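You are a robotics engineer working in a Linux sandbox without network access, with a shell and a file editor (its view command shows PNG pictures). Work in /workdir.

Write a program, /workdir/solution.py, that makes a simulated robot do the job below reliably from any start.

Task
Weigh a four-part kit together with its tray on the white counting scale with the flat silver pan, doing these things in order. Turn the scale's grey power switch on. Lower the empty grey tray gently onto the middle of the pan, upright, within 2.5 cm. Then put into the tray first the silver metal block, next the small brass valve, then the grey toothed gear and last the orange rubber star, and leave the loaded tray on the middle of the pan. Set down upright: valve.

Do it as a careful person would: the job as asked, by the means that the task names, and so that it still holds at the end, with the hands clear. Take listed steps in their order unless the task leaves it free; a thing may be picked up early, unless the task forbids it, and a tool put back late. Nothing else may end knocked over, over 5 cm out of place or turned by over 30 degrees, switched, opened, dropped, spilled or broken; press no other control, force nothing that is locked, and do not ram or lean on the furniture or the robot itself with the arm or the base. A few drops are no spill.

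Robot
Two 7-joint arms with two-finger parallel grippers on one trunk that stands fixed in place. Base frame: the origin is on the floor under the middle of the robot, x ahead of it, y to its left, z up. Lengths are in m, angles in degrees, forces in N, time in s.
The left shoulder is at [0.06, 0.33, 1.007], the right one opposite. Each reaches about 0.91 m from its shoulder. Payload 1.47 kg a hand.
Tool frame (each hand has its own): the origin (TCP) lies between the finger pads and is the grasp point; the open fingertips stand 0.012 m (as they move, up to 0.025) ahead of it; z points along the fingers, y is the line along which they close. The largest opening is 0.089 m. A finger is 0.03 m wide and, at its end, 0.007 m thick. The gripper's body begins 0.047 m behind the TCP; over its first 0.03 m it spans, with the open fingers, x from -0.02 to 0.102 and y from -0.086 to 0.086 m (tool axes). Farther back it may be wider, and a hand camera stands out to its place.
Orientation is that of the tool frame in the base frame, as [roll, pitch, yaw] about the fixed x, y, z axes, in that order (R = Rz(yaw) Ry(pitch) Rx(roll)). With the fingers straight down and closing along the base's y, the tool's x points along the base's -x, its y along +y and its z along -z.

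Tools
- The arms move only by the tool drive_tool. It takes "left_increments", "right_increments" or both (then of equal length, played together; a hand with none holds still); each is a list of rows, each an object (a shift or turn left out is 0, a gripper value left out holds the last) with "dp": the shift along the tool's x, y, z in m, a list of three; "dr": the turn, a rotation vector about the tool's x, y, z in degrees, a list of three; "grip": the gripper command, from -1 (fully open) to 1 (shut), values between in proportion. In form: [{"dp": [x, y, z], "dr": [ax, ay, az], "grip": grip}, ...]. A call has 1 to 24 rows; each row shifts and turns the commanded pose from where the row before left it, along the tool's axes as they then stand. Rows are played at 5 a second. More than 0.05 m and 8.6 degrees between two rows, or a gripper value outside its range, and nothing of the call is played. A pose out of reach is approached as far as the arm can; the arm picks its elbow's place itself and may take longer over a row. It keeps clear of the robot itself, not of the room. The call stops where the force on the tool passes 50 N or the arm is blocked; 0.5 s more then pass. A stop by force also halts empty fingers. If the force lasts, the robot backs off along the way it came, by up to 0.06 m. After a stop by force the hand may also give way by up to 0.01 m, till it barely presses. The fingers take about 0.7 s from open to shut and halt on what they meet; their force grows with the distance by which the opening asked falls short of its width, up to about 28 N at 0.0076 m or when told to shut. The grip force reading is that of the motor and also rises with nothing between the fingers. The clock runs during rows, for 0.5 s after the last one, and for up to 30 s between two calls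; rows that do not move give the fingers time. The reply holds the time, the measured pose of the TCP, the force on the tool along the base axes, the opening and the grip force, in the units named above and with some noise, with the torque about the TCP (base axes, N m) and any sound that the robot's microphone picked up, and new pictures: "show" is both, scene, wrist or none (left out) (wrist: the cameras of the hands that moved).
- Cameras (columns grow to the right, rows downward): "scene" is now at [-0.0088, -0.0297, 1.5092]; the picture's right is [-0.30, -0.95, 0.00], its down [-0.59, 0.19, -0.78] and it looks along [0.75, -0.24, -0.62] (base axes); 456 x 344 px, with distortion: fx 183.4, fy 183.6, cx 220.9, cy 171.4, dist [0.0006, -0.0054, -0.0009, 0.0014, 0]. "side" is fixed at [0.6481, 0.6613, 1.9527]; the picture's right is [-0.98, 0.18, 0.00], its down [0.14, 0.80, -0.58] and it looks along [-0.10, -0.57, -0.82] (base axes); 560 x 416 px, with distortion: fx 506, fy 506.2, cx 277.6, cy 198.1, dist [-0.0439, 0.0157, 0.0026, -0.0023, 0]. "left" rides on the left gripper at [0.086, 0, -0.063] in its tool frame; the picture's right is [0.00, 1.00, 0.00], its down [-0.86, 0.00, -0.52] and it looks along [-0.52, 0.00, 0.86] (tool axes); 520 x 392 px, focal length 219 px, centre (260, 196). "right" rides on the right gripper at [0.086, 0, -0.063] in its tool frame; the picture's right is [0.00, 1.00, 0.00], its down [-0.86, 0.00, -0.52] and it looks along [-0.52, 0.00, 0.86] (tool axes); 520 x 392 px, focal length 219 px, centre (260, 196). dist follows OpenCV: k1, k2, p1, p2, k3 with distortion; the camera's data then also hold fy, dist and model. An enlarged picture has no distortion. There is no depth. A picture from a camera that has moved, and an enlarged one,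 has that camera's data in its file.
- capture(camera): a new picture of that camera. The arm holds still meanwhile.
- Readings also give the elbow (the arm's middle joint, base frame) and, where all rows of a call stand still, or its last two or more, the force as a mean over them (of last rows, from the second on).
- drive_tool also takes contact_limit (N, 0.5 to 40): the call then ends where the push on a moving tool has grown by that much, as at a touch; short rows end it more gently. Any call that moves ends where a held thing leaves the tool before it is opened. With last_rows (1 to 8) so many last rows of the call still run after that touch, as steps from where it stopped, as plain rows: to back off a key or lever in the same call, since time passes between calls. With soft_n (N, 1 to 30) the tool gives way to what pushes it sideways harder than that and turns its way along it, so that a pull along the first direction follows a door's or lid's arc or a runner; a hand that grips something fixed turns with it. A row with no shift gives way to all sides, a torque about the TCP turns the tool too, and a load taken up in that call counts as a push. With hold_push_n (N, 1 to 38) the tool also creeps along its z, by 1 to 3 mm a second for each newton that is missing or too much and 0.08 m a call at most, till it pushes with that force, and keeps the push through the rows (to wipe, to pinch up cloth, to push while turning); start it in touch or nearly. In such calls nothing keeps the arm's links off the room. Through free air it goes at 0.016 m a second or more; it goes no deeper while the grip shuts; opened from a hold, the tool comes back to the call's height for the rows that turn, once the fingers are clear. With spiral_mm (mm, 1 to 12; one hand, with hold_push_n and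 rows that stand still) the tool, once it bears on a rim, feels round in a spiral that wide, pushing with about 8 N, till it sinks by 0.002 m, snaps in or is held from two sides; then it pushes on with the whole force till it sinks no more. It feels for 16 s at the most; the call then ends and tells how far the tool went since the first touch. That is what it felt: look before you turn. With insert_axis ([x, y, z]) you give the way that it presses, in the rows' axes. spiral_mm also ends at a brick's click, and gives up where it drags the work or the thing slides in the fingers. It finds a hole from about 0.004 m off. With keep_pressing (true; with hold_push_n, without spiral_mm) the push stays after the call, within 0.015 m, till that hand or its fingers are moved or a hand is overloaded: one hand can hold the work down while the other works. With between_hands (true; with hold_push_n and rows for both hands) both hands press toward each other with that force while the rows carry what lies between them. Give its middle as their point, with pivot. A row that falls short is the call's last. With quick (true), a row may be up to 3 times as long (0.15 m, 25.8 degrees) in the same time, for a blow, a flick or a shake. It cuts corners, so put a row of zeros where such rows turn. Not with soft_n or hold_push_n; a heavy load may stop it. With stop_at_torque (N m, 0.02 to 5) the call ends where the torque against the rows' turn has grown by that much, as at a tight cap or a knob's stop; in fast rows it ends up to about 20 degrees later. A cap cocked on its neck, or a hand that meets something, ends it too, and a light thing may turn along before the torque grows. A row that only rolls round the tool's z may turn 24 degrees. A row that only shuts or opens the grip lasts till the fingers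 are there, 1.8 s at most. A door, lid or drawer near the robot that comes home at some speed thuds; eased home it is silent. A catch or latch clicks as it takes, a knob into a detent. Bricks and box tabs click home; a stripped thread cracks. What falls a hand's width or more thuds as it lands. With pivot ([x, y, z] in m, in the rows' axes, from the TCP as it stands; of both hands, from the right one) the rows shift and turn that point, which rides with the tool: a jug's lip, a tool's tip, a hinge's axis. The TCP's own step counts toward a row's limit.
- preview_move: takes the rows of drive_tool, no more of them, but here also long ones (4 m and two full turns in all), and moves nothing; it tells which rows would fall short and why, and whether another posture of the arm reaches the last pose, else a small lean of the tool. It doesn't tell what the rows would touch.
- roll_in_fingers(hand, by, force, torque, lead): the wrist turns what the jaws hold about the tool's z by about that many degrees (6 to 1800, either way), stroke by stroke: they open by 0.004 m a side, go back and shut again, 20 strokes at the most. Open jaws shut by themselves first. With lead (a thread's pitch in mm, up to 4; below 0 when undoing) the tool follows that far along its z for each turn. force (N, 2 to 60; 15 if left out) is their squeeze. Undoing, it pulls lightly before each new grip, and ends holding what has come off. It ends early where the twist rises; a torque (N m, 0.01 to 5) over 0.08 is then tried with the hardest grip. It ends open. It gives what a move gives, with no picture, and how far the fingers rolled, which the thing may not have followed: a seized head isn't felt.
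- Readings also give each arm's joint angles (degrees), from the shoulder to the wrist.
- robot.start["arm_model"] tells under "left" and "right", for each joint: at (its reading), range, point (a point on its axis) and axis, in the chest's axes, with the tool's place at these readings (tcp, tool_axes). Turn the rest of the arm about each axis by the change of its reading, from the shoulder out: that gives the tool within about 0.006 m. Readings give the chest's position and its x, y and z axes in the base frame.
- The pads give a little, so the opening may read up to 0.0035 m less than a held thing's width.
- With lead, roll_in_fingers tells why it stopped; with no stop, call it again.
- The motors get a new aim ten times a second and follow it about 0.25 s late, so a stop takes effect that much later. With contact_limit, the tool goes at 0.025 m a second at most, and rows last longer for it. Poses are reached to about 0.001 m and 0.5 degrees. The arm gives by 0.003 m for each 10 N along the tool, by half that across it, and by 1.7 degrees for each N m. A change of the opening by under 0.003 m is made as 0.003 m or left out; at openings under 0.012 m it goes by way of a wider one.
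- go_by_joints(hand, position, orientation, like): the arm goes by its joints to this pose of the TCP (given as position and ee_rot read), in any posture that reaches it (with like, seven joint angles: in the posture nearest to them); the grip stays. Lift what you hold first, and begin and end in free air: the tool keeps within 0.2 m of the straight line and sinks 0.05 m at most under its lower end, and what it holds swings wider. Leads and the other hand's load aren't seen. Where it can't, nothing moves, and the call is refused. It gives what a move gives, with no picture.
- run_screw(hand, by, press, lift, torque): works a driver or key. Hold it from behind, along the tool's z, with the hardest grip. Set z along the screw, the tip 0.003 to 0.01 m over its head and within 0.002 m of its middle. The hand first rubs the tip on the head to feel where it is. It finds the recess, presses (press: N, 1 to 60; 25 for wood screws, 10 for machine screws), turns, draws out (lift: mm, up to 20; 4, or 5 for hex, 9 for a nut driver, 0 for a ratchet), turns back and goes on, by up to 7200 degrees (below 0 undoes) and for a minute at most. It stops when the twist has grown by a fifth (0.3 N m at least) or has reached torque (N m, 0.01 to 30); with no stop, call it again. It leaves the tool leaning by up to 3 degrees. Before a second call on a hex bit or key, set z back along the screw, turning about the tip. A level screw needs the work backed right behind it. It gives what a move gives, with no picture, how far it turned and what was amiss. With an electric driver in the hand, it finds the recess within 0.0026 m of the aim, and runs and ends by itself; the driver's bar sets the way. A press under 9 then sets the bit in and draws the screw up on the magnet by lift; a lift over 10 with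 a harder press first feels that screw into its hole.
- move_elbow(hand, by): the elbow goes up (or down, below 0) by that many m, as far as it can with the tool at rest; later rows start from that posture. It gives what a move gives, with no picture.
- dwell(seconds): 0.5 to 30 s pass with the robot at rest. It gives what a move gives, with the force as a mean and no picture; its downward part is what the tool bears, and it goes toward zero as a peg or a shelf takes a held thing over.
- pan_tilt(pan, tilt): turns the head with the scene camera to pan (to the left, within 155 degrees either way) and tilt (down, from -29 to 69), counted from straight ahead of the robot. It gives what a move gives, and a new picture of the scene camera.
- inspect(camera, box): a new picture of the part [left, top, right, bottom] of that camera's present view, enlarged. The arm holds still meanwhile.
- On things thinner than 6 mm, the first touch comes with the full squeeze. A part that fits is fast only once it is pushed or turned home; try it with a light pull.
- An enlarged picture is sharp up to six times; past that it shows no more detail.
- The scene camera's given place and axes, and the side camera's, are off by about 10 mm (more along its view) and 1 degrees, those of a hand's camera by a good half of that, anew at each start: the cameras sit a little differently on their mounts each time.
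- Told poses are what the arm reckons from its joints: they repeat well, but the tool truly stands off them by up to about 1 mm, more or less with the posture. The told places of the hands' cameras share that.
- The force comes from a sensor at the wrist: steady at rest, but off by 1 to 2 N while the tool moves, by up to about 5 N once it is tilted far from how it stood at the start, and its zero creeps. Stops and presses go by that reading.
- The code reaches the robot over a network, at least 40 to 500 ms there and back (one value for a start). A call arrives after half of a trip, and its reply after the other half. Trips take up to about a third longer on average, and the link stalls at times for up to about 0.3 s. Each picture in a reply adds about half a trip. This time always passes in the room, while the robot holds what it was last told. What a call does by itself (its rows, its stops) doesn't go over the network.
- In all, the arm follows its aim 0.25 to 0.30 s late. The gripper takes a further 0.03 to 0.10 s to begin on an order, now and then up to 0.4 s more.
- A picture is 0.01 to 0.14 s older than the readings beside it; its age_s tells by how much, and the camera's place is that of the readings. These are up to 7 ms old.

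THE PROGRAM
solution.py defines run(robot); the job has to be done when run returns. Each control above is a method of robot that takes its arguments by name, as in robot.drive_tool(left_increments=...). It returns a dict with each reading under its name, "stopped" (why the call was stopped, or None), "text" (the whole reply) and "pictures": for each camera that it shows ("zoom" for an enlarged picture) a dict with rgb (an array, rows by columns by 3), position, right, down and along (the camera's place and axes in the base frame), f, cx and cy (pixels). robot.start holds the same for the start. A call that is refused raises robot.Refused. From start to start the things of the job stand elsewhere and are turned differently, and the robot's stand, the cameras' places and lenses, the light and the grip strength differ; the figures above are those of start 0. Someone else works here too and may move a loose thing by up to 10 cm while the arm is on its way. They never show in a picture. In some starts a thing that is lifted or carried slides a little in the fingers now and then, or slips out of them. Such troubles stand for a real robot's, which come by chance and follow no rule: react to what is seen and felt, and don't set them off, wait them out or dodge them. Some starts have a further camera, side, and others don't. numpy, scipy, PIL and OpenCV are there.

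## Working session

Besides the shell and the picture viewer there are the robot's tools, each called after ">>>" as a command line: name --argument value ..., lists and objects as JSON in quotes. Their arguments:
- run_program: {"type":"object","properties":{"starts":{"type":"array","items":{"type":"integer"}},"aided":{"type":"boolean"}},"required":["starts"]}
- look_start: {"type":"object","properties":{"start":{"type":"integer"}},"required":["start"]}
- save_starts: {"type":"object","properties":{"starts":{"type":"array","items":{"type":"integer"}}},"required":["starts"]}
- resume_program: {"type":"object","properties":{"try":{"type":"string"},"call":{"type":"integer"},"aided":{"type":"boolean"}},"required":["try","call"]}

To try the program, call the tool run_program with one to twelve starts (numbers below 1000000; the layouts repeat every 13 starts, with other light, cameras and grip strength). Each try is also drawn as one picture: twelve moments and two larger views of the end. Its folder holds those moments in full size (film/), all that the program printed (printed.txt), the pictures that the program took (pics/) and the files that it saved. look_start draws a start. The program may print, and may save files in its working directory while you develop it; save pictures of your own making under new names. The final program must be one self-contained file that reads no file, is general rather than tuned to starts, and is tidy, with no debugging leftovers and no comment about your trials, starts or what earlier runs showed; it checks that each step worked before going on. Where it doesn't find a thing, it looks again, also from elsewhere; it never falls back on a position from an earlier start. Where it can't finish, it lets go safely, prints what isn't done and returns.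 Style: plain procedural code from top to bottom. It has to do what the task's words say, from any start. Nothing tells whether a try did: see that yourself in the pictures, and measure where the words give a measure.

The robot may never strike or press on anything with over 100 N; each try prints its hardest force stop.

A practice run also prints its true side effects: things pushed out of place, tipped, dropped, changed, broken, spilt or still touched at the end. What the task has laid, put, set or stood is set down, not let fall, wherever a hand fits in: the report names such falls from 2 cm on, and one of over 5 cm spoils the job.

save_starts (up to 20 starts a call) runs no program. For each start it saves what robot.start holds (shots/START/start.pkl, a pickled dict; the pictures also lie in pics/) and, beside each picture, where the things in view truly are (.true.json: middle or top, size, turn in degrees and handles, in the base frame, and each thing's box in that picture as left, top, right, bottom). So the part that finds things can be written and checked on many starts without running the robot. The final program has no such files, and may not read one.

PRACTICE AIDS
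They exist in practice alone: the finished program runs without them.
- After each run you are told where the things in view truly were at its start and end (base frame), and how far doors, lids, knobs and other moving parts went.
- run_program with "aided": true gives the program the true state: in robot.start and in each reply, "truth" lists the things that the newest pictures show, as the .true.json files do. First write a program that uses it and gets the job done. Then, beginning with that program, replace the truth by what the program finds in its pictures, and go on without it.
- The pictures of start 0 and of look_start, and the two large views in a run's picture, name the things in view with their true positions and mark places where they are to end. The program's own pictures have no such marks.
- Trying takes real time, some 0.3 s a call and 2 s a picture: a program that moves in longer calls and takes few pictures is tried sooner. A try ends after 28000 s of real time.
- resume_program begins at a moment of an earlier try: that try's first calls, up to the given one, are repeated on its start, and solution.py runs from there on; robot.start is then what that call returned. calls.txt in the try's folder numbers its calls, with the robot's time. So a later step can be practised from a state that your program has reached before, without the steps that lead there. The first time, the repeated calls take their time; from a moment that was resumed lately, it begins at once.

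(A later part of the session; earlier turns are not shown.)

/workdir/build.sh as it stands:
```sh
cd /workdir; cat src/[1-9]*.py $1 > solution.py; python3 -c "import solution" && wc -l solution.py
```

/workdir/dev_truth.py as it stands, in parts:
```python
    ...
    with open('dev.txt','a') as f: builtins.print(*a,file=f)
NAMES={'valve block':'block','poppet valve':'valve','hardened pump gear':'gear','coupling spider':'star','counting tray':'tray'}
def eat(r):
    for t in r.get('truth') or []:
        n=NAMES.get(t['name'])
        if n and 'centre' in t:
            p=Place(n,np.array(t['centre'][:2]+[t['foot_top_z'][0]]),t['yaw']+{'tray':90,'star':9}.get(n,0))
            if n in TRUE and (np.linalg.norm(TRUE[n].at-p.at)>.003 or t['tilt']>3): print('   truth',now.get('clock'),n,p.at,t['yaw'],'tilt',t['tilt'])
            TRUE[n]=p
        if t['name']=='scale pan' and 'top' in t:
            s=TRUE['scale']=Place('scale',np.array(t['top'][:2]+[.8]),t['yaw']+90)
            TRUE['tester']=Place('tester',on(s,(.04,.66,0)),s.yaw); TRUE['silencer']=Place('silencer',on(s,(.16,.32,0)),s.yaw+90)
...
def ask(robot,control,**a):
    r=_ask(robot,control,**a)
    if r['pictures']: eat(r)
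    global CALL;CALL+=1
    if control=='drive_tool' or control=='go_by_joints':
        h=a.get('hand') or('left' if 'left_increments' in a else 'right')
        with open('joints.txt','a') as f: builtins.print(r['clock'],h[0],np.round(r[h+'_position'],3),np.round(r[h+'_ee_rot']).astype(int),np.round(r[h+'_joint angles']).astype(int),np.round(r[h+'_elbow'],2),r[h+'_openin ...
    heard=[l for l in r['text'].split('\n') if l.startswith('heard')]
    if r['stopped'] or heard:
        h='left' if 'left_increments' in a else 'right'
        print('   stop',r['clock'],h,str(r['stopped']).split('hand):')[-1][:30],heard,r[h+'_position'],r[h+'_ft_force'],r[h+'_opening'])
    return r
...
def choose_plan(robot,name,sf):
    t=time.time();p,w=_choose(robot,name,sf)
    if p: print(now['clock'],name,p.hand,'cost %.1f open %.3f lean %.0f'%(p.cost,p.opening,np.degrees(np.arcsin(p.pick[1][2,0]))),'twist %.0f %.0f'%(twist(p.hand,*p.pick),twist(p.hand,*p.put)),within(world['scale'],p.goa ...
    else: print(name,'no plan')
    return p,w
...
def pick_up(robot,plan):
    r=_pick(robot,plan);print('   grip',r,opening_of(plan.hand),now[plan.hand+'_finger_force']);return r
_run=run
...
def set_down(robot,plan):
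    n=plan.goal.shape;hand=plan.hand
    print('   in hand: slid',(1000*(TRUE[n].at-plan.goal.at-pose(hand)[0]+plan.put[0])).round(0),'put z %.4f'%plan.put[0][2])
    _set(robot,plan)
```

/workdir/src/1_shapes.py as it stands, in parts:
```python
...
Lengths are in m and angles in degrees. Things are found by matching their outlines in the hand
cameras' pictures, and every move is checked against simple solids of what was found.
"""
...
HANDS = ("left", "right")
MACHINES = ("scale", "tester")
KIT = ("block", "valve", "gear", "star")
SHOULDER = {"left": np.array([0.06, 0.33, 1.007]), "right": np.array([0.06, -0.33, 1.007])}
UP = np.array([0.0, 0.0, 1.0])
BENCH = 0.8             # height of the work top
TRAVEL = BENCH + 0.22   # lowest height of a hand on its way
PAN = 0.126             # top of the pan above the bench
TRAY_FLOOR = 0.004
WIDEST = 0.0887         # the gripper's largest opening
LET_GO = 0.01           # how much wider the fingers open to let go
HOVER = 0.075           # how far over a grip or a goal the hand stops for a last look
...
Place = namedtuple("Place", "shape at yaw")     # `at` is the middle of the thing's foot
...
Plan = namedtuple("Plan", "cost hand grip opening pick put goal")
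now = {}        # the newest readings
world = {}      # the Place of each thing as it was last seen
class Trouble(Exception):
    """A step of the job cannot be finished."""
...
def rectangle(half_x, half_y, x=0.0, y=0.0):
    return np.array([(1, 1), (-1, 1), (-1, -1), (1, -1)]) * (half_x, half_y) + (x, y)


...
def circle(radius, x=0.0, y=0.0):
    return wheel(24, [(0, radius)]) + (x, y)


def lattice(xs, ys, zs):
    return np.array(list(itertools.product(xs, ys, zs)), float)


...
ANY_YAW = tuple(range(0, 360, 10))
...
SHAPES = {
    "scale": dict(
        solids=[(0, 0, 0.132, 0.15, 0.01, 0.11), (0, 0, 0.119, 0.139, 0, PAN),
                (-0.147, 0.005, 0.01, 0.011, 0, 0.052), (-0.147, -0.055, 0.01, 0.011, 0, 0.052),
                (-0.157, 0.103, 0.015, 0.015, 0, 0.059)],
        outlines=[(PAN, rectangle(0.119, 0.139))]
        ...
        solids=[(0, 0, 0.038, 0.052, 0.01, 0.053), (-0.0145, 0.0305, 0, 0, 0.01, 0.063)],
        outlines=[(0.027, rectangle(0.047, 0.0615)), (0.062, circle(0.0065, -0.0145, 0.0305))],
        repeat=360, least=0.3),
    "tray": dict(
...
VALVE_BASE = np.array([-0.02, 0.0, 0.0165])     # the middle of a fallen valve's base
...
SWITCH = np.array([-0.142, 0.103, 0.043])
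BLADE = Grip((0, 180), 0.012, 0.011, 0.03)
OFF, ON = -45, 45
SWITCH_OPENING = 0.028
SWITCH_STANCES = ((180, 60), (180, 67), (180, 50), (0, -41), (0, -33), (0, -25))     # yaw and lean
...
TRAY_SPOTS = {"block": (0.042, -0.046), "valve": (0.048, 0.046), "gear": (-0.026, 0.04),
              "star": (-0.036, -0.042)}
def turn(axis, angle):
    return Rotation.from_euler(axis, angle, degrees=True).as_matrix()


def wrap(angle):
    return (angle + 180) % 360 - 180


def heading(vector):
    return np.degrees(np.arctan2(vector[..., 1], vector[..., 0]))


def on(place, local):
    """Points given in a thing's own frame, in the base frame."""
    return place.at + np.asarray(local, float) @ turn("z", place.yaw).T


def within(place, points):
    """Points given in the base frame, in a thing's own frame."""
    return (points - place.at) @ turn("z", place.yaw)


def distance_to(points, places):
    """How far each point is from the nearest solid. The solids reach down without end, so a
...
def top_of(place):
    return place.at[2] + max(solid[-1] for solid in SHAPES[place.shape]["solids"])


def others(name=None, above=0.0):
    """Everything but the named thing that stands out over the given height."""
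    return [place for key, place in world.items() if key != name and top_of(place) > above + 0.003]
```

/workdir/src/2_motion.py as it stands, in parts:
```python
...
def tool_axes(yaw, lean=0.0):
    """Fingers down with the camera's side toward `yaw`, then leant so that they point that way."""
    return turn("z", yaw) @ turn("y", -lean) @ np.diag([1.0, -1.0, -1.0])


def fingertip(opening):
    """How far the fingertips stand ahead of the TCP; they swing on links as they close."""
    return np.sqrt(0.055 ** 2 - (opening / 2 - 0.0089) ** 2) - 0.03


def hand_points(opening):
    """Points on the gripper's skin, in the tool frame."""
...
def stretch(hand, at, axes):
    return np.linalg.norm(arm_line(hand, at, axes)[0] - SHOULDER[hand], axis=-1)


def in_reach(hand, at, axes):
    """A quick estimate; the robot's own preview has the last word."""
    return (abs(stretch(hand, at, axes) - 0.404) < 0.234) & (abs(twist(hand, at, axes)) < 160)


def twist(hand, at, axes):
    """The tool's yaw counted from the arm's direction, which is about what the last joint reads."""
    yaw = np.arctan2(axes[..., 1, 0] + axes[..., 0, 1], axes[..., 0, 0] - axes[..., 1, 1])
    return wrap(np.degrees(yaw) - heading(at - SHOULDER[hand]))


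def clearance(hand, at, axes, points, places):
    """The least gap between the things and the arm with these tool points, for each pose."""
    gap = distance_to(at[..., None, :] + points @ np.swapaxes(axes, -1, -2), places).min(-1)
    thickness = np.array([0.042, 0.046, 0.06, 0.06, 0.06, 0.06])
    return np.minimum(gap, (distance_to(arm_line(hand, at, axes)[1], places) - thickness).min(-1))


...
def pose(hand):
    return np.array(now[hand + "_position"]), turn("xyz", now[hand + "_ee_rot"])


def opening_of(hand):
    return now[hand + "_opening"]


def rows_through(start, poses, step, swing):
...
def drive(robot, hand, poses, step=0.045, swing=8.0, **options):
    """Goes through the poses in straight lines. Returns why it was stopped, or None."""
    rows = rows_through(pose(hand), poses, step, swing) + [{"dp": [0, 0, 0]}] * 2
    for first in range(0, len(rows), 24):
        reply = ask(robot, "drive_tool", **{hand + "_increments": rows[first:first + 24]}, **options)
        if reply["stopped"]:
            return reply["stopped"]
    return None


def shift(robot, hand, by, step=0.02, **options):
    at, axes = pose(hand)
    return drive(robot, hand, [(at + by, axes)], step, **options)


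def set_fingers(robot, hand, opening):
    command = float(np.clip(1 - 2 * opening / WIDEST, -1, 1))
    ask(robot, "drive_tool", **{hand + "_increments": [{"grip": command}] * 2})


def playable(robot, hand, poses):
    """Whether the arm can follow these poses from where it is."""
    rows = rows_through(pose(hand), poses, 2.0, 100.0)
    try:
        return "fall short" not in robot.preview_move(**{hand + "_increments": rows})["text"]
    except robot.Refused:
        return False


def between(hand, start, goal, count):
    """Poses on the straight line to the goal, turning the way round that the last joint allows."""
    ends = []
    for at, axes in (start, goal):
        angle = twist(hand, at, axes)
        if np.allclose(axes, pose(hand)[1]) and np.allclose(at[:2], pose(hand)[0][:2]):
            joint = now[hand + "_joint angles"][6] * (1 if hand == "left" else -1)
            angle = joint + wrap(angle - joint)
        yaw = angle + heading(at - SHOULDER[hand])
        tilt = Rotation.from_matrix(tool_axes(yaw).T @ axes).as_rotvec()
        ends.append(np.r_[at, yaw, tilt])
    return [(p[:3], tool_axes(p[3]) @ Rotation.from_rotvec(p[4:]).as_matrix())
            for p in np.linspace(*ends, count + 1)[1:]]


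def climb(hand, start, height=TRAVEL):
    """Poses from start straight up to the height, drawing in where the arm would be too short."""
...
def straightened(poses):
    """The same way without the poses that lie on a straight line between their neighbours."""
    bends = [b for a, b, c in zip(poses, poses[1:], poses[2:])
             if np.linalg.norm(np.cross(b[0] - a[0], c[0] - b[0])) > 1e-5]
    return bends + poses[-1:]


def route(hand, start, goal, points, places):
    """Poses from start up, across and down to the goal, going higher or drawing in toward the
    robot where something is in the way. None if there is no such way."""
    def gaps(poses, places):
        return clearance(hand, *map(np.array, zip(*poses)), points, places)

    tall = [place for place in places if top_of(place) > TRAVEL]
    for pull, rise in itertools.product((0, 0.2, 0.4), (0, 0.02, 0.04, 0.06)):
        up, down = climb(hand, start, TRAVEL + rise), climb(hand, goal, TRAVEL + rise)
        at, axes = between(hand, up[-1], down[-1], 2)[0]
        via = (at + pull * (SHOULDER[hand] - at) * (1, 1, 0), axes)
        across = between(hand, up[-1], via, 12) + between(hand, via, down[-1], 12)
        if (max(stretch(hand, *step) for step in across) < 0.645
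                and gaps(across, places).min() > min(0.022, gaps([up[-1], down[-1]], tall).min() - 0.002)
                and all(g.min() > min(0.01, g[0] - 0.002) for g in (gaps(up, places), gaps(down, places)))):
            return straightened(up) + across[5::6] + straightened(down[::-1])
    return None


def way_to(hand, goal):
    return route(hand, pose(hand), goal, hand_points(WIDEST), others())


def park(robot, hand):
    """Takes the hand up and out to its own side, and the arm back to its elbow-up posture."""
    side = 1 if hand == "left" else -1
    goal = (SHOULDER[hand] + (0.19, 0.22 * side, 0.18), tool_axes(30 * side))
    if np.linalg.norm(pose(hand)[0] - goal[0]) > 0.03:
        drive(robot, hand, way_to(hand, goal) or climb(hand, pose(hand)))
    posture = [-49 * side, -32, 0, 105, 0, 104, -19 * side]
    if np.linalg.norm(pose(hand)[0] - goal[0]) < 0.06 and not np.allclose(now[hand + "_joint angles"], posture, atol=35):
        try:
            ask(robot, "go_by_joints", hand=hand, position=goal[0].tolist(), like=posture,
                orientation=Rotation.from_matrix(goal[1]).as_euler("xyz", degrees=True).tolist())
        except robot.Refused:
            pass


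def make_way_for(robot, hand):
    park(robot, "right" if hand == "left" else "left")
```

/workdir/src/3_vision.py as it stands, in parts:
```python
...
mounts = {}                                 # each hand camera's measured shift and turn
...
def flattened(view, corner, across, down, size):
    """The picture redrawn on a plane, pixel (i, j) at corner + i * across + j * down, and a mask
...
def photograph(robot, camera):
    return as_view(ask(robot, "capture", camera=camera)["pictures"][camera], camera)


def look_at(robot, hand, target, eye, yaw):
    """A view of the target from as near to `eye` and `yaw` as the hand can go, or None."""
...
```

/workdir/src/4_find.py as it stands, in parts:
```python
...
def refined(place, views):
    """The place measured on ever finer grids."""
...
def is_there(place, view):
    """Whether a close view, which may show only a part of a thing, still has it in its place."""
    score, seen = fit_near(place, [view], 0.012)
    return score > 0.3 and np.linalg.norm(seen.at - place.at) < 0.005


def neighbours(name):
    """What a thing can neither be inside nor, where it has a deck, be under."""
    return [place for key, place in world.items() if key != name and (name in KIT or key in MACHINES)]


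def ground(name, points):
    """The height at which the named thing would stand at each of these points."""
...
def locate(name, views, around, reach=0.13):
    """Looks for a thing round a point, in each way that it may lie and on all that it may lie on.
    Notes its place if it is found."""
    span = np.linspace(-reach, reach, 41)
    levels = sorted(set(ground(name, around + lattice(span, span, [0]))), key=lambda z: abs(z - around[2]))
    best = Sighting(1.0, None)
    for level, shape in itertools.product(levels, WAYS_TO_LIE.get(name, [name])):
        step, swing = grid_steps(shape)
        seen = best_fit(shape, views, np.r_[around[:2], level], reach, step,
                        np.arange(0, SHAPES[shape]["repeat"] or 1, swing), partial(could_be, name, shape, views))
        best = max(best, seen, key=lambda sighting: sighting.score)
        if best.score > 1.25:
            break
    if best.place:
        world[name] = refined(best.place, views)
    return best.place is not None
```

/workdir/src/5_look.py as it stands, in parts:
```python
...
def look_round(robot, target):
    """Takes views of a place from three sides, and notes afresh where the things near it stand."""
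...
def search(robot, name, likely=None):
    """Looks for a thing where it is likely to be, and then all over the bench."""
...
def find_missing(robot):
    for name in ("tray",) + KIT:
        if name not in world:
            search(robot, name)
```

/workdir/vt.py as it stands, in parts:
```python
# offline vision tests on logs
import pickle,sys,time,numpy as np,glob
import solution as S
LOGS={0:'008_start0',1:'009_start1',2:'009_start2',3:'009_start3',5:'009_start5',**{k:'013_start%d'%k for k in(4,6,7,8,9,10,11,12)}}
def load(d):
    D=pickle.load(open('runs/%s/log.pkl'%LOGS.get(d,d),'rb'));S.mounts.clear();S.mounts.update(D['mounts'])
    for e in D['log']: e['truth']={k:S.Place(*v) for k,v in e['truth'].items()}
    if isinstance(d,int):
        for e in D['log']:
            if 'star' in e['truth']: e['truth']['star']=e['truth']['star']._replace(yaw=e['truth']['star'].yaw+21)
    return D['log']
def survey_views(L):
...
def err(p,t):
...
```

```bash
cd /workdir && grep -h -A1 "left the tool" runs/009_start*/dev.txt | head; python3 - <<'EOF'
p='src/1_shapes.py';s=open(p).read()
a=s.index('def others(')
s=s[:a]+'''def others(name=None):
    return [place for key, place in world.items() if key != name]


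def higher_than(height, places):
    return [place for place in places if top_of(place) > height + 0.003]

'''
open(p,'w').write(s)
p='src/2_motion.py';s=open(p).read()
s=s.replace("tall = [place for place in places if top_of(place) > TRAVEL]","tall = higher_than(TRAVEL, places)")
open(p,'w').write(s)
EOF
cat > src/6_plan.py <<'EOF'

# ---------------------------------------------------------------- planning a pick and a put

def spot_grid(frame, height, xs, ys, yaws, wish, spread):
    """Feet, yaws and costs of a grid of spots in a thing's frame; the cost grows away from `wish`."""
    grid = lattice(xs, ys, yaws)
    cost = (np.linalg.norm(grid[:, :2] - wish, axis=1) / spread) ** 2
    return on(frame, grid * (1, 1, 0) + height * UP), frame.yaw + grid[:, 2], cost


def tray_is_on_pan():
    return abs(world["tray"].at[2] - BENCH - PAN) < 0.002


def spots_for(name, aside):
    """Where a thing may be set down: the tray on the middle of the pan, a part in the tray, or
    else on the open bench beside the scale, which is also where a fallen valve is stood up."""
    scale, tray = world["scale"], world["tray"]
    if aside or world[name].shape == "fallen valve":
        return spot_grid(scale, 0, np.linspace(-0.18, 0.06, 13), np.linspace(0.27, 0.39, 7),
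                         range(0, 360, 30), (-0.1, 0.31), 0.06)
    if name != "tray":
        wish = (turn("z", scale.yaw - tray.yaw) @ (*TRAY_SPOTS[name], 0))[:2]
        return spot_grid(tray, TRAY_FLOOR, np.linspace(-0.068, 0.068, 35), np.linspace(-0.052, 0.052, 27),
                         range(0, 360, 15), wish, 0.012)
    if tray_is_on_pan():
        return spot_grid(scale, PAN, [0], [0], [tray.yaw - scale.yaw], (0, 0), 1)
    feet, yaws, _ = spot_grid(scale, PAN, [0], [0], range(0, 360, 90), (0, 0), 1)
    return feet, yaws, np.array([20, 0, 20, 0])     # by preference long side along long side


def hold_offset(grip, lean, setback=0.0):
    """From the foot of what is gripped to the TCP, for a tool with yaw 0: the pads reach down as
    far as they may, and the part of them that bears is centred on the thing."""
    pad = lattice(np.linspace(-0.015, 0.015, 16), [0], fingertip(grip.width) - np.linspace(0, 0.03, 16))
    pad = pad @ tool_axes(0, lean).T
    height = grip.low - pad[:, 2].min()
    return np.array([setback - pad[pad[:, 2] + height <= grip.high, 0].mean(), 0, height])


def skin_points(shape):
    """Points all over the underside of a thing, in its own frame."""
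    points = []
    for x, y, half_x, half_y, radius, _ in SHAPES[shape]["solids"]:
        rings = [circle(radius, x, y)[::2], circle(radius / 2, x, y)[::4]]
        points += rings if radius else [lattice(np.linspace(x - half_x, x + half_x, 4),
                                                np.linspace(y - half_y, y + half_y, 4), [0])[:, :2]]
    return np.pad(np.vstack(points), ((0, 0), (0, 1)))


def crowding(gap, roomy=0.014):
    """The cost of passing something closely; no pass at all under 2 mm."""
    return np.where(gap < 0.002, np.inf, 14 * (1 - gap / roomy).clip(0) ** 2)


def strain(hand, at, axes):
    """The cost of poses near the end of the arm's reach or of its last joint."""
    lifted = at + HOVER * UP
    cost = ((stretch(hand, lifted, axes) - 0.6).clip(0) / 0.02) ** 2 + (twist(hand, at, axes) / 110) ** 4
    return np.where(in_reach(hand, at, axes) & in_reach(hand, lifted, axes), cost, np.inf)


def best_poses(hand, at, axes, cost, opening, places):
    """The cheapest two of these poses as (cost, index), with their strain and crowding added."""
    cost, points, rated = cost + strain(hand, at, axes), hand_points(opening), []
    for batch in np.array_split(np.argsort(cost), len(cost) // 300 + 1):
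        batch = batch[np.isfinite(cost[batch])]
        if not len(batch) or (len(rated) == 2 and cost[batch[0]] > rated[-1][0]):
            break
        total = cost[batch] + crowding(clearance(hand, at[batch], axes[batch], points, places))
        rated = sorted(rated + [pair for pair in zip(total, batch) if np.isfinite(pair[0])])[:2]
    return rated


def plans_for(name, hand, spots):
    """Ways for this hand to take the thing and set it down at one of the spots."""
    thing, (feet, yaws, spot_costs) = world[name], spots
    by_pick, by_put = higher_than(thing.at[2], others(name)), higher_than(feet[0, 2], neighbours(name))
    skin = feet[:, None] + skin_points(thing.shape) @ turn("z", -yaws)
    spot_costs = spot_costs + crowding(distance_to(skin, by_put).min(1))
    plans = []
    for grip, (lean, setback) in [(g, stance) for g in SHAPES[thing.shape]["grips"] for stance in g.stances]:
        at = turn("z", grip.yaws) @ hold_offset(grip, lean, setback) + (*grip.offset, 0)
        axes = tool_axes(np.array(grip.yaws), lean)
        pick_at, pick_axes = on(thing, at), turn("z", thing.yaw) @ axes
        swing = abs(wrap(twist(hand, pick_at, pick_axes) - twist(hand, *pose(hand)))) / 200
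        picks = sorted((cost + 0.04 / (opening - grip.width), k, opening)
                       for opening in np.minimum(grip.width + np.array([0.024, 0.012]), WIDEST)
                       for cost, k in best_poses(hand, pick_at, pick_axes, swing, opening, by_pick))
        if not picks:
            continue
        if grip.rights:
            at, axes = (at - VALVE_BASE) @ turn("y", 90), turn("y", -90) @ axes
        shape = name if grip.rights else thing.shape
        put_at, put_axes = feet + turn("z", yaws) @ at[0], turn("z", yaws) @ axes[0]
        puts = best_poses(hand, put_at, put_axes, spot_costs, grip.width + LET_GO, by_put)
        stance_cost = (lean / 20) ** 2 + 600 * abs(setback) + 40 * (shape == "fallen valve")
        for (pick_cost, i, opening), (put_cost, j) in itertools.product(picks[:2], puts):
            plans.append(Plan(pick_cost + put_cost + stance_cost, hand, grip, opening,
                              (pick_at[i], pick_axes[i]), (put_at[j], put_axes[j]),
                              Place(shape, feet[j], yaws[j] + grip.yaws[0] - grip.yaws[i])))
    return plans


def carrying_way(name, plan, start):
    """The way from `start` to over the plan's goal. A tray that is on the pan is only slid."""
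    if name == "tray" and tray_is_on_pan():
        return [plan.put]
    at, axes = plan.pick
    load = (on(world[name], skin_points(world[name].shape)) - at) @ axes
    points = np.vstack([hand_points(plan.grip.width), load])
    return route(plan.hand, start, (plan.put[0] + HOVER * UP, plan.put[1]), points, others(name))


def is_near(hand, goal):
    at, axes = pose(hand)
    return np.linalg.norm(at - goal[0]) < 0.012 and Rotation.from_matrix(axes.T @ goal[1]).magnitude() < 0.25


def choose_plan(robot, name, aside):
    """The cheapest plan that an arm can follow, and the way to over its grip."""
    spots = spots_for(name, aside)
    plans = sorted((plan for hand in HANDS for plan in plans_for(name, hand, spots)), key=lambda p: p.cost)
    for count in (12, 60):
        for plan in plans[:count]:
            hover = climb(plan.hand, plan.pick, plan.pick[0][2] + HOVER * (2 if name == "tray" else 1))[-1]
            way = [hover] if is_near(plan.hand, hover) else way_to(plan.hand, hover)
            onward = way and carrying_way(name, plan, plan.pick)
            if onward:
                make_way_for(robot, plan.hand)
                if playable(robot, plan.hand, way + [plan.pick] + onward + [plan.put]):
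                    return plan, way
        for hand in HANDS:
            park(robot, hand)
    return None, None

EOF
cat > src/7_pick.py <<'EOF'

# ---------------------------------------------------------------- picking and putting

def holds(hand, grip):
    return (now[hand + "_finger_force"] > 5 and 0.6 * grip.width < opening_of(hand) < grip.width + 0.01
            and "left the tool" not in str(now.get("stopped")))


def withdraw(robot, hand, opening):
    """Lets go, lifts the hand straight up and then opens it wide."""
    set_fingers(robot, hand, opening)
    shift(robot, hand, 0.045 * UP, 0.015)
    drive(robot, hand, straightened(climb(hand, pose(hand))))
    set_fingers(robot, hand, WIDEST)


def lower_until_touch(robot, hand):
    shift(robot, hand, (BENCH + 0.02 - pose(hand)[0][2]) * UP, 0.005, contact_limit=4)


def approach(robot, name, aside):
    """Brings a hand over the thing, following it if it has been moved. Returns the plan or None."""
    for _ in range(5):
        find_missing(robot)
        plan, way = choose_plan(robot, name, aside)
        if plan is None:
            return None
        before = world[name]
        set_fingers(robot, plan.hand, plan.opening)
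        if drive(robot, plan.hand, way) or not locate(name, [photograph(robot, plan.hand)], before.at):
            withdraw(robot, plan.hand, plan.opening)
            search(robot, name, before.at)
            continue
        seen, repeat = world[name], SHAPES[before.shape]["repeat"]
        turned = 0 if plan.grip.yaws == ANY_YAW else (seen.yaw - before.yaw + repeat / 2) % repeat - repeat / 2
        if seen.shape == before.shape and np.linalg.norm(seen.at - before.at) < 0.004 and abs(turned) < 5:
            spin, (at, axes) = turn("z", turned), plan.pick
            return plan._replace(pick=(seen.at + spin @ (at - before.at), spin @ axes))
    raise Trouble("the hand does not get over the " + name)


def pick_up(robot, name, plan):
    """Goes down round the thing and grips it, if it is still there."""
    hand, (at, axes) = plan.hand, plan.pick
    drive(robot, hand, [(np.r_[at[:2], min(pose(hand)[0][2], at[2] + HOVER)], axes)], 0.02)
    drive(robot, hand, [plan.pick], 0.005, contact_limit=5)
    if pose(hand)[0][2] < at[2] + 0.004 and is_there(world[name], photograph(robot, hand)):
        set_fingers(robot, hand, 0)
        return holds(hand, plan.grip)
    return False


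def carry(robot, name, plan):
    """Takes what is held to the plan's goal and lowers it until it is felt to stand. False if it
    slips out, meets something, or the tray that it should go into has been moved."""
    hand, (at, axes) = plan.hand, plan.put
    if name == "tray" and tray_is_on_pan():
        return not drive(robot, hand, [plan.put], 0.004)
    shift(robot, hand, 0.01 * UP, 0.005)
    way = holds(hand, plan.grip) and carrying_way(name, plan, pose(hand))
    if not way or drive(robot, hand, way, 0.025, 6.0):
        return False
    if is_in_tray(plan.goal) and not is_there(world["tray"], photograph(robot, hand)):
        return False
    if not holds(hand, plan.grip) or drive(robot, hand, [(at + 0.014 * UP, axes)], 0.005, contact_limit=6):
        return False
    for limit in (3, 6):
        if holds(hand, plan.grip) and pose(hand)[0][2] > at[2] + 0.003:
            drive(robot, hand, [(at - 0.006 * UP, axes)], 0.002, contact_limit=limit)
    return holds(hand, plan.grip)


def transfer(robot, name, aside=False):
    """One try at taking a thing to its goal, or aside. Ends with "set down", "again" or "no way"."""
    plan = approach(robot, name, aside)
    if plan is None:
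        return "no way"
    hand = plan.hand
    if not pick_up(robot, name, plan):
        print("the", name, "is no longer where it was")
        withdraw(robot, hand, plan.opening)
        search(robot, name, world[name].at)
        return "again"
    if carry(robot, name, plan):
        withdraw(robot, hand, plan.grip.width + LET_GO)
        world[name], foot = plan.goal, plan.goal.at
        view = look_at(robot, hand, foot, foot + 0.25 * UP, heading(foot - SHOULDER[hand]))
        if not (view and locate(name, [view], foot)):
            search(robot, name, foot)
        return "set down"
    hindered = holds(hand, plan.grip)
    print("the", name, "goes back: its way or its goal has changed" if hindered else "slipped out")
    if hindered and not carry(robot, name, plan._replace(put=plan.pick, goal=world[name])):
        if holds(hand, plan.grip):
            lower_until_touch(robot, hand)
    spot = pose(hand)[0]
    withdraw(robot, hand, plan.grip.width + LET_GO)
    search(robot, name, np.r_[spot[:2], ground(name, spot[None])])
    if hindered:
        look_round(robot, plan.goal.at)
    return "again"


def clear_round(robot, point, spare=None):
    """Moves aside the part that lies nearest to a point. False if none is near or it can't be done."""
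    gaps = {name: distance_to(point, [world[name]]) for name in KIT if name != spare and not is_placed(name)}
    nearest = min(gaps, key=gaps.get, default=None)
    return gaps.get(nearest, 1) < 0.15 and transfer(robot, nearest, aside=True) != "no way"

EOF
cat > src/8_job.py <<'EOF'

# ---------------------------------------------------------------- the switch

def switch_pose(angle, stance, back=0.0):
    """The tool on the switch's blade, which is gripped like a part that stands on the panel."""
    scale, (yaw, lean) = world["scale"], stance
    panel = turn("z", scale.yaw) @ turn("x", angle) @ turn("y", -90)
    offset = turn("z", yaw) @ hold_offset(BLADE, lean) + back * UP
    return on(scale, SWITCH) + panel @ offset, panel @ tool_axes(yaw, lean)


def switch_plans():
    """Ways to turn the switch that keep clear of everything, as (cost, hand, stance), best first."""
    plans, points = [], hand_points(SWITCH_OPENING)
    for hand, (rank, stance) in itertools.product(HANDS, enumerate(SWITCH_STANCES)):
        poses = [switch_pose(angle, stance, back) for angle in range(OFF, ON + 11, 10) for back in (0, 0.025)]
        at, axes = map(np.array, zip(*poses))
        gap = clearance(hand, at, axes, points, others("scale")).min()
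        cost = rank + crowding(gap - 0.003, 0.02) + (abs(twist(hand, at, axes)).max() / 150) ** 4
        if np.isfinite(cost):
            plans.append((cost, hand, stance))
    return sorted(plans)


def turn_switch(robot):
    """Grips the blade and turns it to its stop. False if no hand has a way to do that."""
    for _, hand, stance in switch_plans():
        make_way_for(robot, hand)
        ready = [switch_pose(angle, stance, 0.025) for angle in (ON, ON / 2, 0, OFF / 2, OFF)]
        arc = [switch_pose(angle, stance) for angle in range(OFF, ON + 11, 5)]
        way = way_to(hand, ready[2])
        if way and playable(robot, hand, way + ready[3:] + arc[1::3] + ready[:3]):
            break
    else:
        return False
    set_fingers(robot, hand, SWITCH_OPENING)
    if not drive(robot, hand, way + ready[3:]):
        drive(robot, hand, arc[:1], 0.005, contact_limit=5)
        set_fingers(robot, hand, 0)
        if holds(hand, BLADE) and not drive(robot, hand, arc[1:-4]):
            drive(robot, hand, arc[-4:], swing=1.5, stop_at_torque=0.3)
        set_fingers(robot, hand, SWITCH_OPENING)
        shift(robot, hand, turn("z", world["scale"].yaw) @ (-0.025, 0, 0), 0.01)
        drive(robot, hand, ready[1:3])
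    withdraw(robot, hand, SWITCH_OPENING)
    return True


def display_is_lit(robot):
    """Looks at the front panel for the red digits of the display."""
    scale = world["scale"]
    target, axes = on(scale, (-0.14, 0.04, 0.05)), 0.001 * turn("z", scale.yaw)
    for hand in sorted(HANDS, key=lambda hand: np.linalg.norm(pose(hand)[0] - target)):
        view = look_at(robot, hand, target, on(scale, (-0.28, 0.05, 0.22)), scale.yaw)
        if view:
            image, seen = flattened(view, on(scale, (-0.142, 0.045, 0.092)), -axes[:, 1], -axes[:, 2], (105, 26))
            red, green = image[seen].astype(float).T[:2]
            if (red > 1.5 * green + 50).sum() > 15:
                return True
    return False


def switch_on(robot):
    for _ in range(6):
        find_missing(robot)
        if not turn_switch(robot):
            if not clear_round(robot, on(world["scale"], SWITCH)):
                raise Trouble("no hand can reach the switch")
        elif display_is_lit(robot):
            return
        else:
            look_round(robot, on(world["scale"], (-0.2, 0.1, 0)))
    raise Trouble("the scale does not come on")


# ---------------------------------------------------------------- the job

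def is_in_tray(place):
    return place.shape != "tray" and (abs(within(world["tray"], place.at)) < (0.09, 0.07, 0.01)).all()


def is_placed(name):
    if name not in world or "tray" not in world:
        return False
    if name == "tray":
        return np.linalg.norm(world[name].at - on(world["scale"], PAN * UP)) < 0.012
    return is_in_tray(world[name]) and world[name].shape != "fallen valve"


def load_scale(robot):
    """Puts the tray on the pan and the parts into it, always doing the first thing that is not yet
    as it should be. A thing that has fallen into its place is taken up and set down properly."""
    set_down = set()
    for _ in range(20):
        find_missing(robot)
        due = [name for name in ("tray",) + KIT if not (name in set_down and is_placed(name))]
        if not due:
            look_round(robot, on(world["scale"], PAN * UP))
            if all(is_placed(name) for name in set_down):
                return
            continue
        name = due[0]
        set_down.discard(name)
        outcome = transfer(robot, name)
        if outcome == "set down" or (outcome == "no way" and is_placed(name)):
            set_down.add(name)
        elif outcome == "no way" and (name == "tray" or transfer(robot, name, aside=True) == "no way"):
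            if not clear_round(robot, world[name].at, spare=name):
                raise Trouble("no hand can take the " + name)
    raise Trouble("too many tries")


def run(robot):
    for state in (now, world, mounts):
        state.clear()
    now.update(robot.start)
    switched_on = False
    try:
        survey(robot)
        switch_on(robot)
        switched_on = True
        load_scale(robot)
        print("Done: the scale is on and the loaded tray is on the middle of its pan.")
    except (Trouble, robot.Refused) as trouble:
        undone = ["switch"] * (not switched_on) + [name for name in ("tray",) + KIT if not is_placed(name)]
        print("Stopped: %s. Not done: %s." % (trouble, ", ".join(undone) or "the last check"))
        for hand in HANDS:
            if now[hand + "_finger_force"] > 5:
                lower_until_touch(robot, hand)
                withdraw(robot, hand, opening_of(hand) + LET_GO)
    for hand in HANDS:
        park(robot, hand)
EOF
cat > dev_log.py <<'EOF'


# ---- dev only: logging against the truth (the truth is not used for control)
import pickle,time,builtins
TRUE={};LOG=[];TILT={}
def print(*a):
    with open('dev.txt','a') as f: builtins.print(*a,file=f)
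NAMES={'valve block':'block','poppet valve':'valve','hardened pump gear':'gear','coupling spider':'star','counting tray':'tray'}
def eat(r):
    for t in r.get('truth') or []:
        n=NAMES.get(t['name'])
        if n and 'centre' in t:
            TRUE[n]=Place(n,np.array(t['centre'][:2]+[t['foot_top_z'][0]]),t['yaw']+{'tray':90,'star':9}.get(n,0));TILT[n]=t['tilt']
        if t['name']=='scale pan' and 'top' in t:
            s=TRUE['scale']=Place('scale',np.array(t['top'][:2]+[.8]),t['yaw']+90)
            TRUE['tester']=Place('tester',on(s,(.04,.66,0)),s.yaw)
def off(p,n=None):
    t=TRUE.get(n or p.shape)
    if not t: return str(within(world['scale'],p.at).round(3))+' %.0f'%p.yaw
    rep=SHAPES[p.shape]['repeat'] or 1e-9
    return '%.0f,%.0f,%.0f/%.0f'%(*(1000*(p.at-t.at)),(p.yaw-t.yaw+rep/2)%rep-rep/2)+(' TILT %d'%TILT[n] if TILT.get(n,0)>3 else '')
_ask=ask
def ask(robot,control,**a):
    r=_ask(robot,control,**a)
    if r['pictures']: eat(r)
    h=a.get('hand') or('left' if 'left_increments' in a else 'right')
    if control=='drive_tool' or control=='go_by_joints':
        with open('joints.txt','a') as f: builtins.print(r['clock'],h[0],np.round(r[h+'_position'],3),np.round(r[h+'_ee_rot']).astype(int),np.round(r[h+'_joint angles']).astype(int),np.round(r[h+'_elbow'],2),r[h+'_opening'],r[h+'_finger_force'],r[h+'_ft_force'],file=f)
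    heard=[l for l in r['text'].split('\n') if l.startswith('heard')]
    if r['stopped'] or heard:
        print('   stop',r['clock'],h[0],str(r['stopped']).split('hand):')[-1][:30],heard or '',r[h+'_position'],r[h+'_ft_force'],r[h+'_opening'])
    return r
_as_view=as_view
def as_view(p,c):
    v=_as_view(p,c);LOG.append(dict(view=v,clock=now['clock'],truth={k:tuple(x) for k,x in TRUE.items()},tilt=dict(TILT),world={k:tuple(x) for k,x in world.items()},tool=pose(c) if c in HANDS else None,opening=now.get(c+'_opening')));return v
SCORES=[]
_best_fit=best_fit
def best_fit(shape,views,middle,reach,step,yaws,allowed=None):
    r=_best_fit(shape,views,middle,reach,step,yaws,allowed)
    if allowed: SCORES.append('%.2f'%r.score)
    return r
_locate=locate
def locate(name,views,around,reach=.13):
    SCORES.clear();t=time.time();r=_locate(name,views,around,reach)
    print('   see',now['clock'],name,len(views),' '.join(SCORES),(world[name].shape*(world[name].shape!=name)+' '+off(world[name],name)) if r else 'NOT FOUND','%.0fs'%(time.time()-t));return r
_fit_near=fit_near
def fit_near(p,views,reach):
    r=_fit_near(p,views,reach);print('   near',now['clock'],p.shape,'%.2f'%r.score,'%.0fmm'%(1000*np.linalg.norm(r.place.at-p.at)));return r
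_survey=survey
def survey(robot):
    _survey(robot);print('survey',[n+' '+off(world[n],n) for n in MACHINES])
_choose=choose_plan
def choose_plan(robot,name,aside):
    t=time.time();p,w=_choose(robot,name,aside)
    if p: print(now['clock'],name,p.hand,'cost %.1f open %.3f lean %.0f'%(p.cost,p.opening,np.degrees(np.arcsin(p.pick[1][2,0]))),'twist %.0f %.0f'%(twist(p.hand,*p.pick),twist(p.hand,*p.put)),within(world['scale'],p.goal.at).round(3),'%.1fs'%(time.time()-t))
    else: print(name,'no plan')
    return p,w
_pick=pick_up
def pick_up(robot,name,plan):
    r=_pick(robot,name,plan);print('   grip',r,opening_of(plan.hand),now[plan.hand+'_finger_force'],'put z %.4f'%plan.put[0][2]);return r
_run=run
def run(robot):
    now.update(robot.start);eat(robot.start)
    try:_run(robot)
    finally:
        print('mounts',{k:(v*[1000,1000,1000,57.3,57.3,57.3]).round(1).tolist() for k,v in mounts.items()})
        pickle.dump(dict(log=LOG,mounts=mounts),open('log.pkl','wb'))
def playable(robot, hand, poses):
    rows = rows_through(pose(hand), poses, 2.0, 100.0)
    try: t=robot.preview_move(**{hand + "_increments": rows})["text"]
    except robot.Refused as e: print('   refused',len(rows),e);return False
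    if "fall short" in t: print('   short',hand[0],len(rows),t[t.find('(row'):][:50].replace('\n',' '))
    return "fall short" not in t
EOF
sh build.sh dev_log.py
cat > t3.py <<'EOF'
from vt import *
from multiprocessing import Pool
S.cv2.setNumThreads(1)
def one(s):
    L=load(s);sv,rest=survey_views(L);V=[e['view'] for e in sv];T=sv[-1]['truth'];out=[];t=time.time()
    S.print=lambda *a:out.append(' '.join(map(str,a[2:] if a[0]=='   near' else a[2:3]+a[4:])));S.now['clock']=0;S.world.clear();S.TRUE.clear();S.TRUE.update(T);S.TRUE.pop('silencer')
    for n in S.MACHINES:
        f=S.fit_near(T[n]._replace(at=T[n].at+(.02,-.03,0),yaw=T[n].yaw+2),V,.06);S.world[n]=S.refined(f.place,V);out.append(S.off(S.world[n]))
    sc=S.world['scale']
    S.locate("tray", V, S.on(sc, (0, -0.3, 0)), 0.25)
    S.locate("silencer", V, S.on(sc, (0.1, 0.32, 0)), 0.2)
    for n in S.KIT: S.locate(n, V, S.on(sc, (-0.03, 0.3, 0)), 0.37)
    return '%2d '%s+' | '.join(out)
if __name__=='__main__':
    with Pool(2) as p:
        for o in p.imap(one,range(13)): print(o,flush=True)
EOF
time python3 t3.py
```

```text
   stop 218.1 right stopped in row 4 (right hand): the held thing left the tool; the commanded pose is now the measured  [] [0.5298, -0.2197, 0.9402] [0.3, -0.7, -0.5] 0.0
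the valve slipped out of the fingers
--
   stop 286.7 left stopped in row 17 (left hand): the held thing left the tool; the commanded pose is now the measured  ['heard: thud'] [0.6771, 0.0938, 1.0396] [-0.4, 0.3, 0.8] 0.0
the star slipped out of the fingers
1235 solution.py
 0 scale 1.54 36mm | -0,-0,0/-0 | tester 1.41 35mm | 1,0,0/-0 | tray 1.62  -0,-0,0/-0 5s | silencer 1.51  [0.161 0.32  0.   ] 0 16s | block 1.60  0,-1,0/-0 24s | valve 1.54  -0,-1,0/-0 2s | gear 2.00  0,-0,0/3 5s | star 1.93  0,-1,0/-0 4s
 1 scale 1.56 36mm | -1,-1,0/-0 | tester 1.57 35mm | 1,0,0/-0 | tray 1.75  -1,0,0/0 5s | silencer 1.48  [0.13  0.287 0.   ] -0 16s | block 1.60  -0,0,0/0 24s | valve 1.66  -1,-0,0/-0 2s | gear 1.87  -0,0,0/3 5s | star 1.72  -1,0,0/-0 4s
 2 scale 1.65 35mm | -0,0,0/0 | tester 1.17 35mm | -1,-1,0/0 | tray 1.99  1,0,0/0 5s | silencer 1.53  [0.099 0.32  0.   ] -0 16s | block 1.51  0,-0,0/0 23s | valve 1.62  -0,0,0/-0 2s | gear 1.73  -1,0,0/3 5s | star 1.86  -0,1,0/-0 4s
 3 scale 1.68 36mm | -0,-1,0/0 | tester 1.77 36mm | -1,-1,0/0 | tray 1.48  1,-0,0/-0 6s | silencer 1.23 0.64 0.65  [0.143 0.28  0.   ] 135 45s | block 1.36  -0,-1,0/0 23s | valve 1.65  -1,-1,0/-0 1s | gear 1.62  0,-0,0/3 4s | star 1.67  -0,-1,0/0 4s
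 4 scale 1.51 35mm | -1,-1,0/-0 | tester 1.53 36mm | 1,-0,0/-0 | tray 1.63  1,1,0/0 4s | silencer 1.58  [0.131 0.35  0.   ] -0 14s | block 1.50  -0,0,0/0 23s | valve 1.77  0,-0,0/-0 2s | gear 1.77  -0,-0,0/3 5s | star 1.65  -0,-0,0/-0 4s
 5 scale 1.63 36mm | -1,-0,0/0 | tester 1.86 38mm | -1,0,0/-0 | tray 1.77  -0,1,0/0 5s | silencer 1.51  [0.131 0.276 0.   ] -0 16s | block 1.52  -1,-0,0/0 24s | valve 1.87  -1,-0,0/-0 2s | gear 1.95  -1,-0,0/3 5s | star 1.91  -2,0,0/-0 4s
 6 scale 1.61 37mm | -1,1,0/-0 | tester 1.60 38mm | -1,1,0/0 | tray 1.78  -1,1,0/-0 6s | silencer 1.36  [0.131 0.294 0.   ] 315 16s | block 1.33  -1,-1,0/-0 23s | valve 1.83  -0,0,0/-0 2s | gear 1.84  -1,-1,0/2 5s | star 1.67  -1,-0,0/-0 4s
 7 scale 1.38 36mm | -0,-1,0/0 | tester 1.57 36mm | 1,-0,0/-0 | tray 1.33  -0,-0,0/0 4s | silencer 1.37  [0.131 0.262 0.   ] 0 15s | block 1.34  0,-0,0/-0 21s | valve 1.55  0,0,0/-0 1s | gear 2.04  0,0,0/3 4s | star 1.86  -0,-0,0/0 4s
 8 scale 1.32 36mm | -1,-0,0/0 | tester 1.47 35mm | 0,1,0/-0 | tray 1.44  -2,-1,0/-0 4s | silencer 1.47  [0.132 0.357 0.   ] 0 14s | block 1.24 1.08 0.73 0.54 0.40 0.47 0.38 0.34 0.43 0.52 0.37 0.44  -0,0,0/0 179s | valve 1.65  -1,-0,0/-0 2s | gear 2.11  -0,0,0/3 5s | star 1.94  -0,0,0/-0 4s
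 9 scale 1.71 36mm | -0,1,0/0 | tester 1.51 37mm | -1,-1,0/0 | tray 1.76  0,1,0/0 4s | silencer 1.48  [0.131 0.285 0.   ] 0 15s | block 1.49  0,0,0/0 22s | valve 1.51  0,1,0/-0 1s | gear 2.14  0,1,0/3 5s | star 1.89  -0,1,0/0 4s
10 scale 1.47 36mm | -1,-0,0/-0 | tester 1.32 37mm | 0,-1,0/-0 | tray 1.29  -3,1,0/-0 5s | silencer 1.52  [0.092 0.32  0.   ] 0 16s | block 1.46  -1,-1,0/0 23s | valve 1.64  -0,-0,0/-0 1s | gear 1.98  -0,-0,0/3 4s | star 1.98  -1,0,0/0 4s
11 scale 1.51 37mm | -0,0,0/-0 | tester 1.58 39mm | -1,1,0/0 | tray 1.23 0.45  -0,1,0/-0 11s | silencer 1.31  [0.103 0.321 0.   ] 315 16s | block 1.61  0,-0,0/0 23s | valve 1.95  -0,-0,0/-0 2s | gear 1.36  1,-0,0/3 5s | star 1.79  1,-0,0/0 4s
Still running in the background as job /tmp/bash_jobs.1000/f798d31a693b (pid 3461).
```

```bash
cd /workdir && sleep 20; tail -n 2 /tmp/bash_jobs.1000/f798d31a693b/stdout; sed -i 's/if best.score > 1.25:/if best.score > 1.15:/' src/4_find.py && python3 - <<'EOF'
p='src/1_shapes.py';s=open(p).read()
s=s.replace('''        outlines=[(0.027, rectangle(0.047, 0.0615)), (0.062, circle(0.0065, -0.0145, 0.0305))],
        repeat=360, least=0.3),''','''        outlines=[(0.027, rectangle(0.047, 0.0615)), (0.062, circle(0.0065, -0.0145, 0.0305)),
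                  (0.053, rectangle(0.028, 0.0175, 0, -0.024))], repeat=360, least=0.24),''')
open(p,'w').write(s)
EOF
sh build.sh dev_log.py; cat > t5.py <<'EOF'
from vt import *
from multiprocessing import Pool
S.cv2.setNumThreads(1)
def one(s):
    L=load(s);sv,rest=survey_views(L);V=[e['view'] for e in sv];T=sv[-1]['truth'];sc=T['scale'];out='%2d '%s
    O=S.SHAPES['silencer']['outlines'][:]
    for o in (O[:2],O,O[1:2]):
      S.SHAPES['silencer']['outlines']=o
      for y in (0,180):
        r=S.best_fit('silencer',V,S.on(sc,(.13,.31,0)),.07,.002,sc.yaw+y+np.arange(-2,3,2.))
        out+=' %.2f %s'%(r.score*.24,(S.within(sc,r.place.at)[:2]*1000).round().astype(int))
      out+=' |'
    S.SHAPES['silencer']['outlines']=O
    return out
with Pool(2) as p:
    for o in p.imap(one,range(13)): print(o,flush=True)
EOF
python3 t5.py
```

```text
11 scale 1.51 37mm | -0,0,0/-0 | tester 1.58 39mm | -1,1,0/0 | tray 1.23 0.45  -0,1,0/-0 11s | silencer 1.31  [0.103 0.321 0.   ] 315 16s | block 1.61  0,-0,0/0 23s | valve 1.95  -0,-0,0/-0 2s | gear 1.36  1,-0,0/3 5s | star 1.79  1,-0,0/0 4s
12 scale 1.54 36mm | -0,-1,0/0 | tester 1.61 35mm | 0,0,0/-0 | tray 1.97  -0,1,0/0 5s | silencer 1.44  [0.152 0.321 0.   ] 0 16s | block 1.55  0,0,0/-0 23s | valve 1.55  -0,0,0/-0 2s | gear 1.86  -0,0,0/3 4s | star 1.87  -0,0,0/1 4s
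1235 solution.py
 0  0.42 [161 320] 0.37 [174 320] | 0.36 [161 320] 0.27 [173 320] | 0.67 [161 320] 0.58 [131 380] |
 1  0.42 [131 286] 0.33 [142 286] | 0.35 [131 286] 0.24 [141 287] | 0.65 [131 286] 0.62 [101 347] |
 2  0.44 [ 99 321] 0.31 [ 99 321] | 0.36 [ 99 322] 0.24 [110 333] | 0.64 [ 99 322] 0.50 [ 68 380] |
 3  0.36 [131 279] 0.35 [144 280] | 0.28 [132 280] 0.25 [142 280] | 0.62 [131 279] 0.59 [102 341] |
 4  0.44 [130 349] 0.32 [131 348] | 0.34 [130 349] 0.24 [132 348] | 0.58 [131 349] 0.25 [ 79 276] |
 5  0.43 [130 277] 0.36 [140 277] | 0.36 [130 278] 0.27 [139 277] | 0.64 [130 277] 0.68 [101 338] |
 6  0.41 [131 293] 0.32 [142 293] | 0.34 [132 294] 0.26 [134 293] | 0.66 [131 294] 0.68 [101 354] |
 7  0.38 [131 261] 0.30 [142 262] | 0.30 [131 262] 0.23 [140 262] | 0.59 [131 261] 0.61 [102 322] |
 8  0.41 [130 357] 0.28 [132 356] | 0.33 [130 356] 0.22 [141 365] | 0.62 [131 357] 0.17 [ 68 272] |
 9  0.41 [131 286] 0.32 [143 285] | 0.34 [131 286] 0.24 [142 285] | 0.66 [132 286] 0.65 [101 346] |
10  0.45 [ 92 320] 0.31 [103 330] | 0.37 [ 92 320] 0.27 [102 330] | 0.62 [ 91 320] 0.62 [ 61 380] |
11  0.37 [104 321] 0.29 [114 324] | 0.30 [104 321] 0.23 [114 329] | 0.65 [104 321] 0.17 [ 54 302] |
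12  0.40 [151 320] 0.31 [162 321] | 0.32 [151 320] 0.23 [162 321] | 0.62 [151 320] 0.55 [120 380] |
```

```bash
cd /workdir && sed -i 's/repeat=360, least=0.24),/repeat=360, least=0.22),/' src/1_shapes.py && sh build.sh dev_log.py
```

```text
1235 solution.py
```

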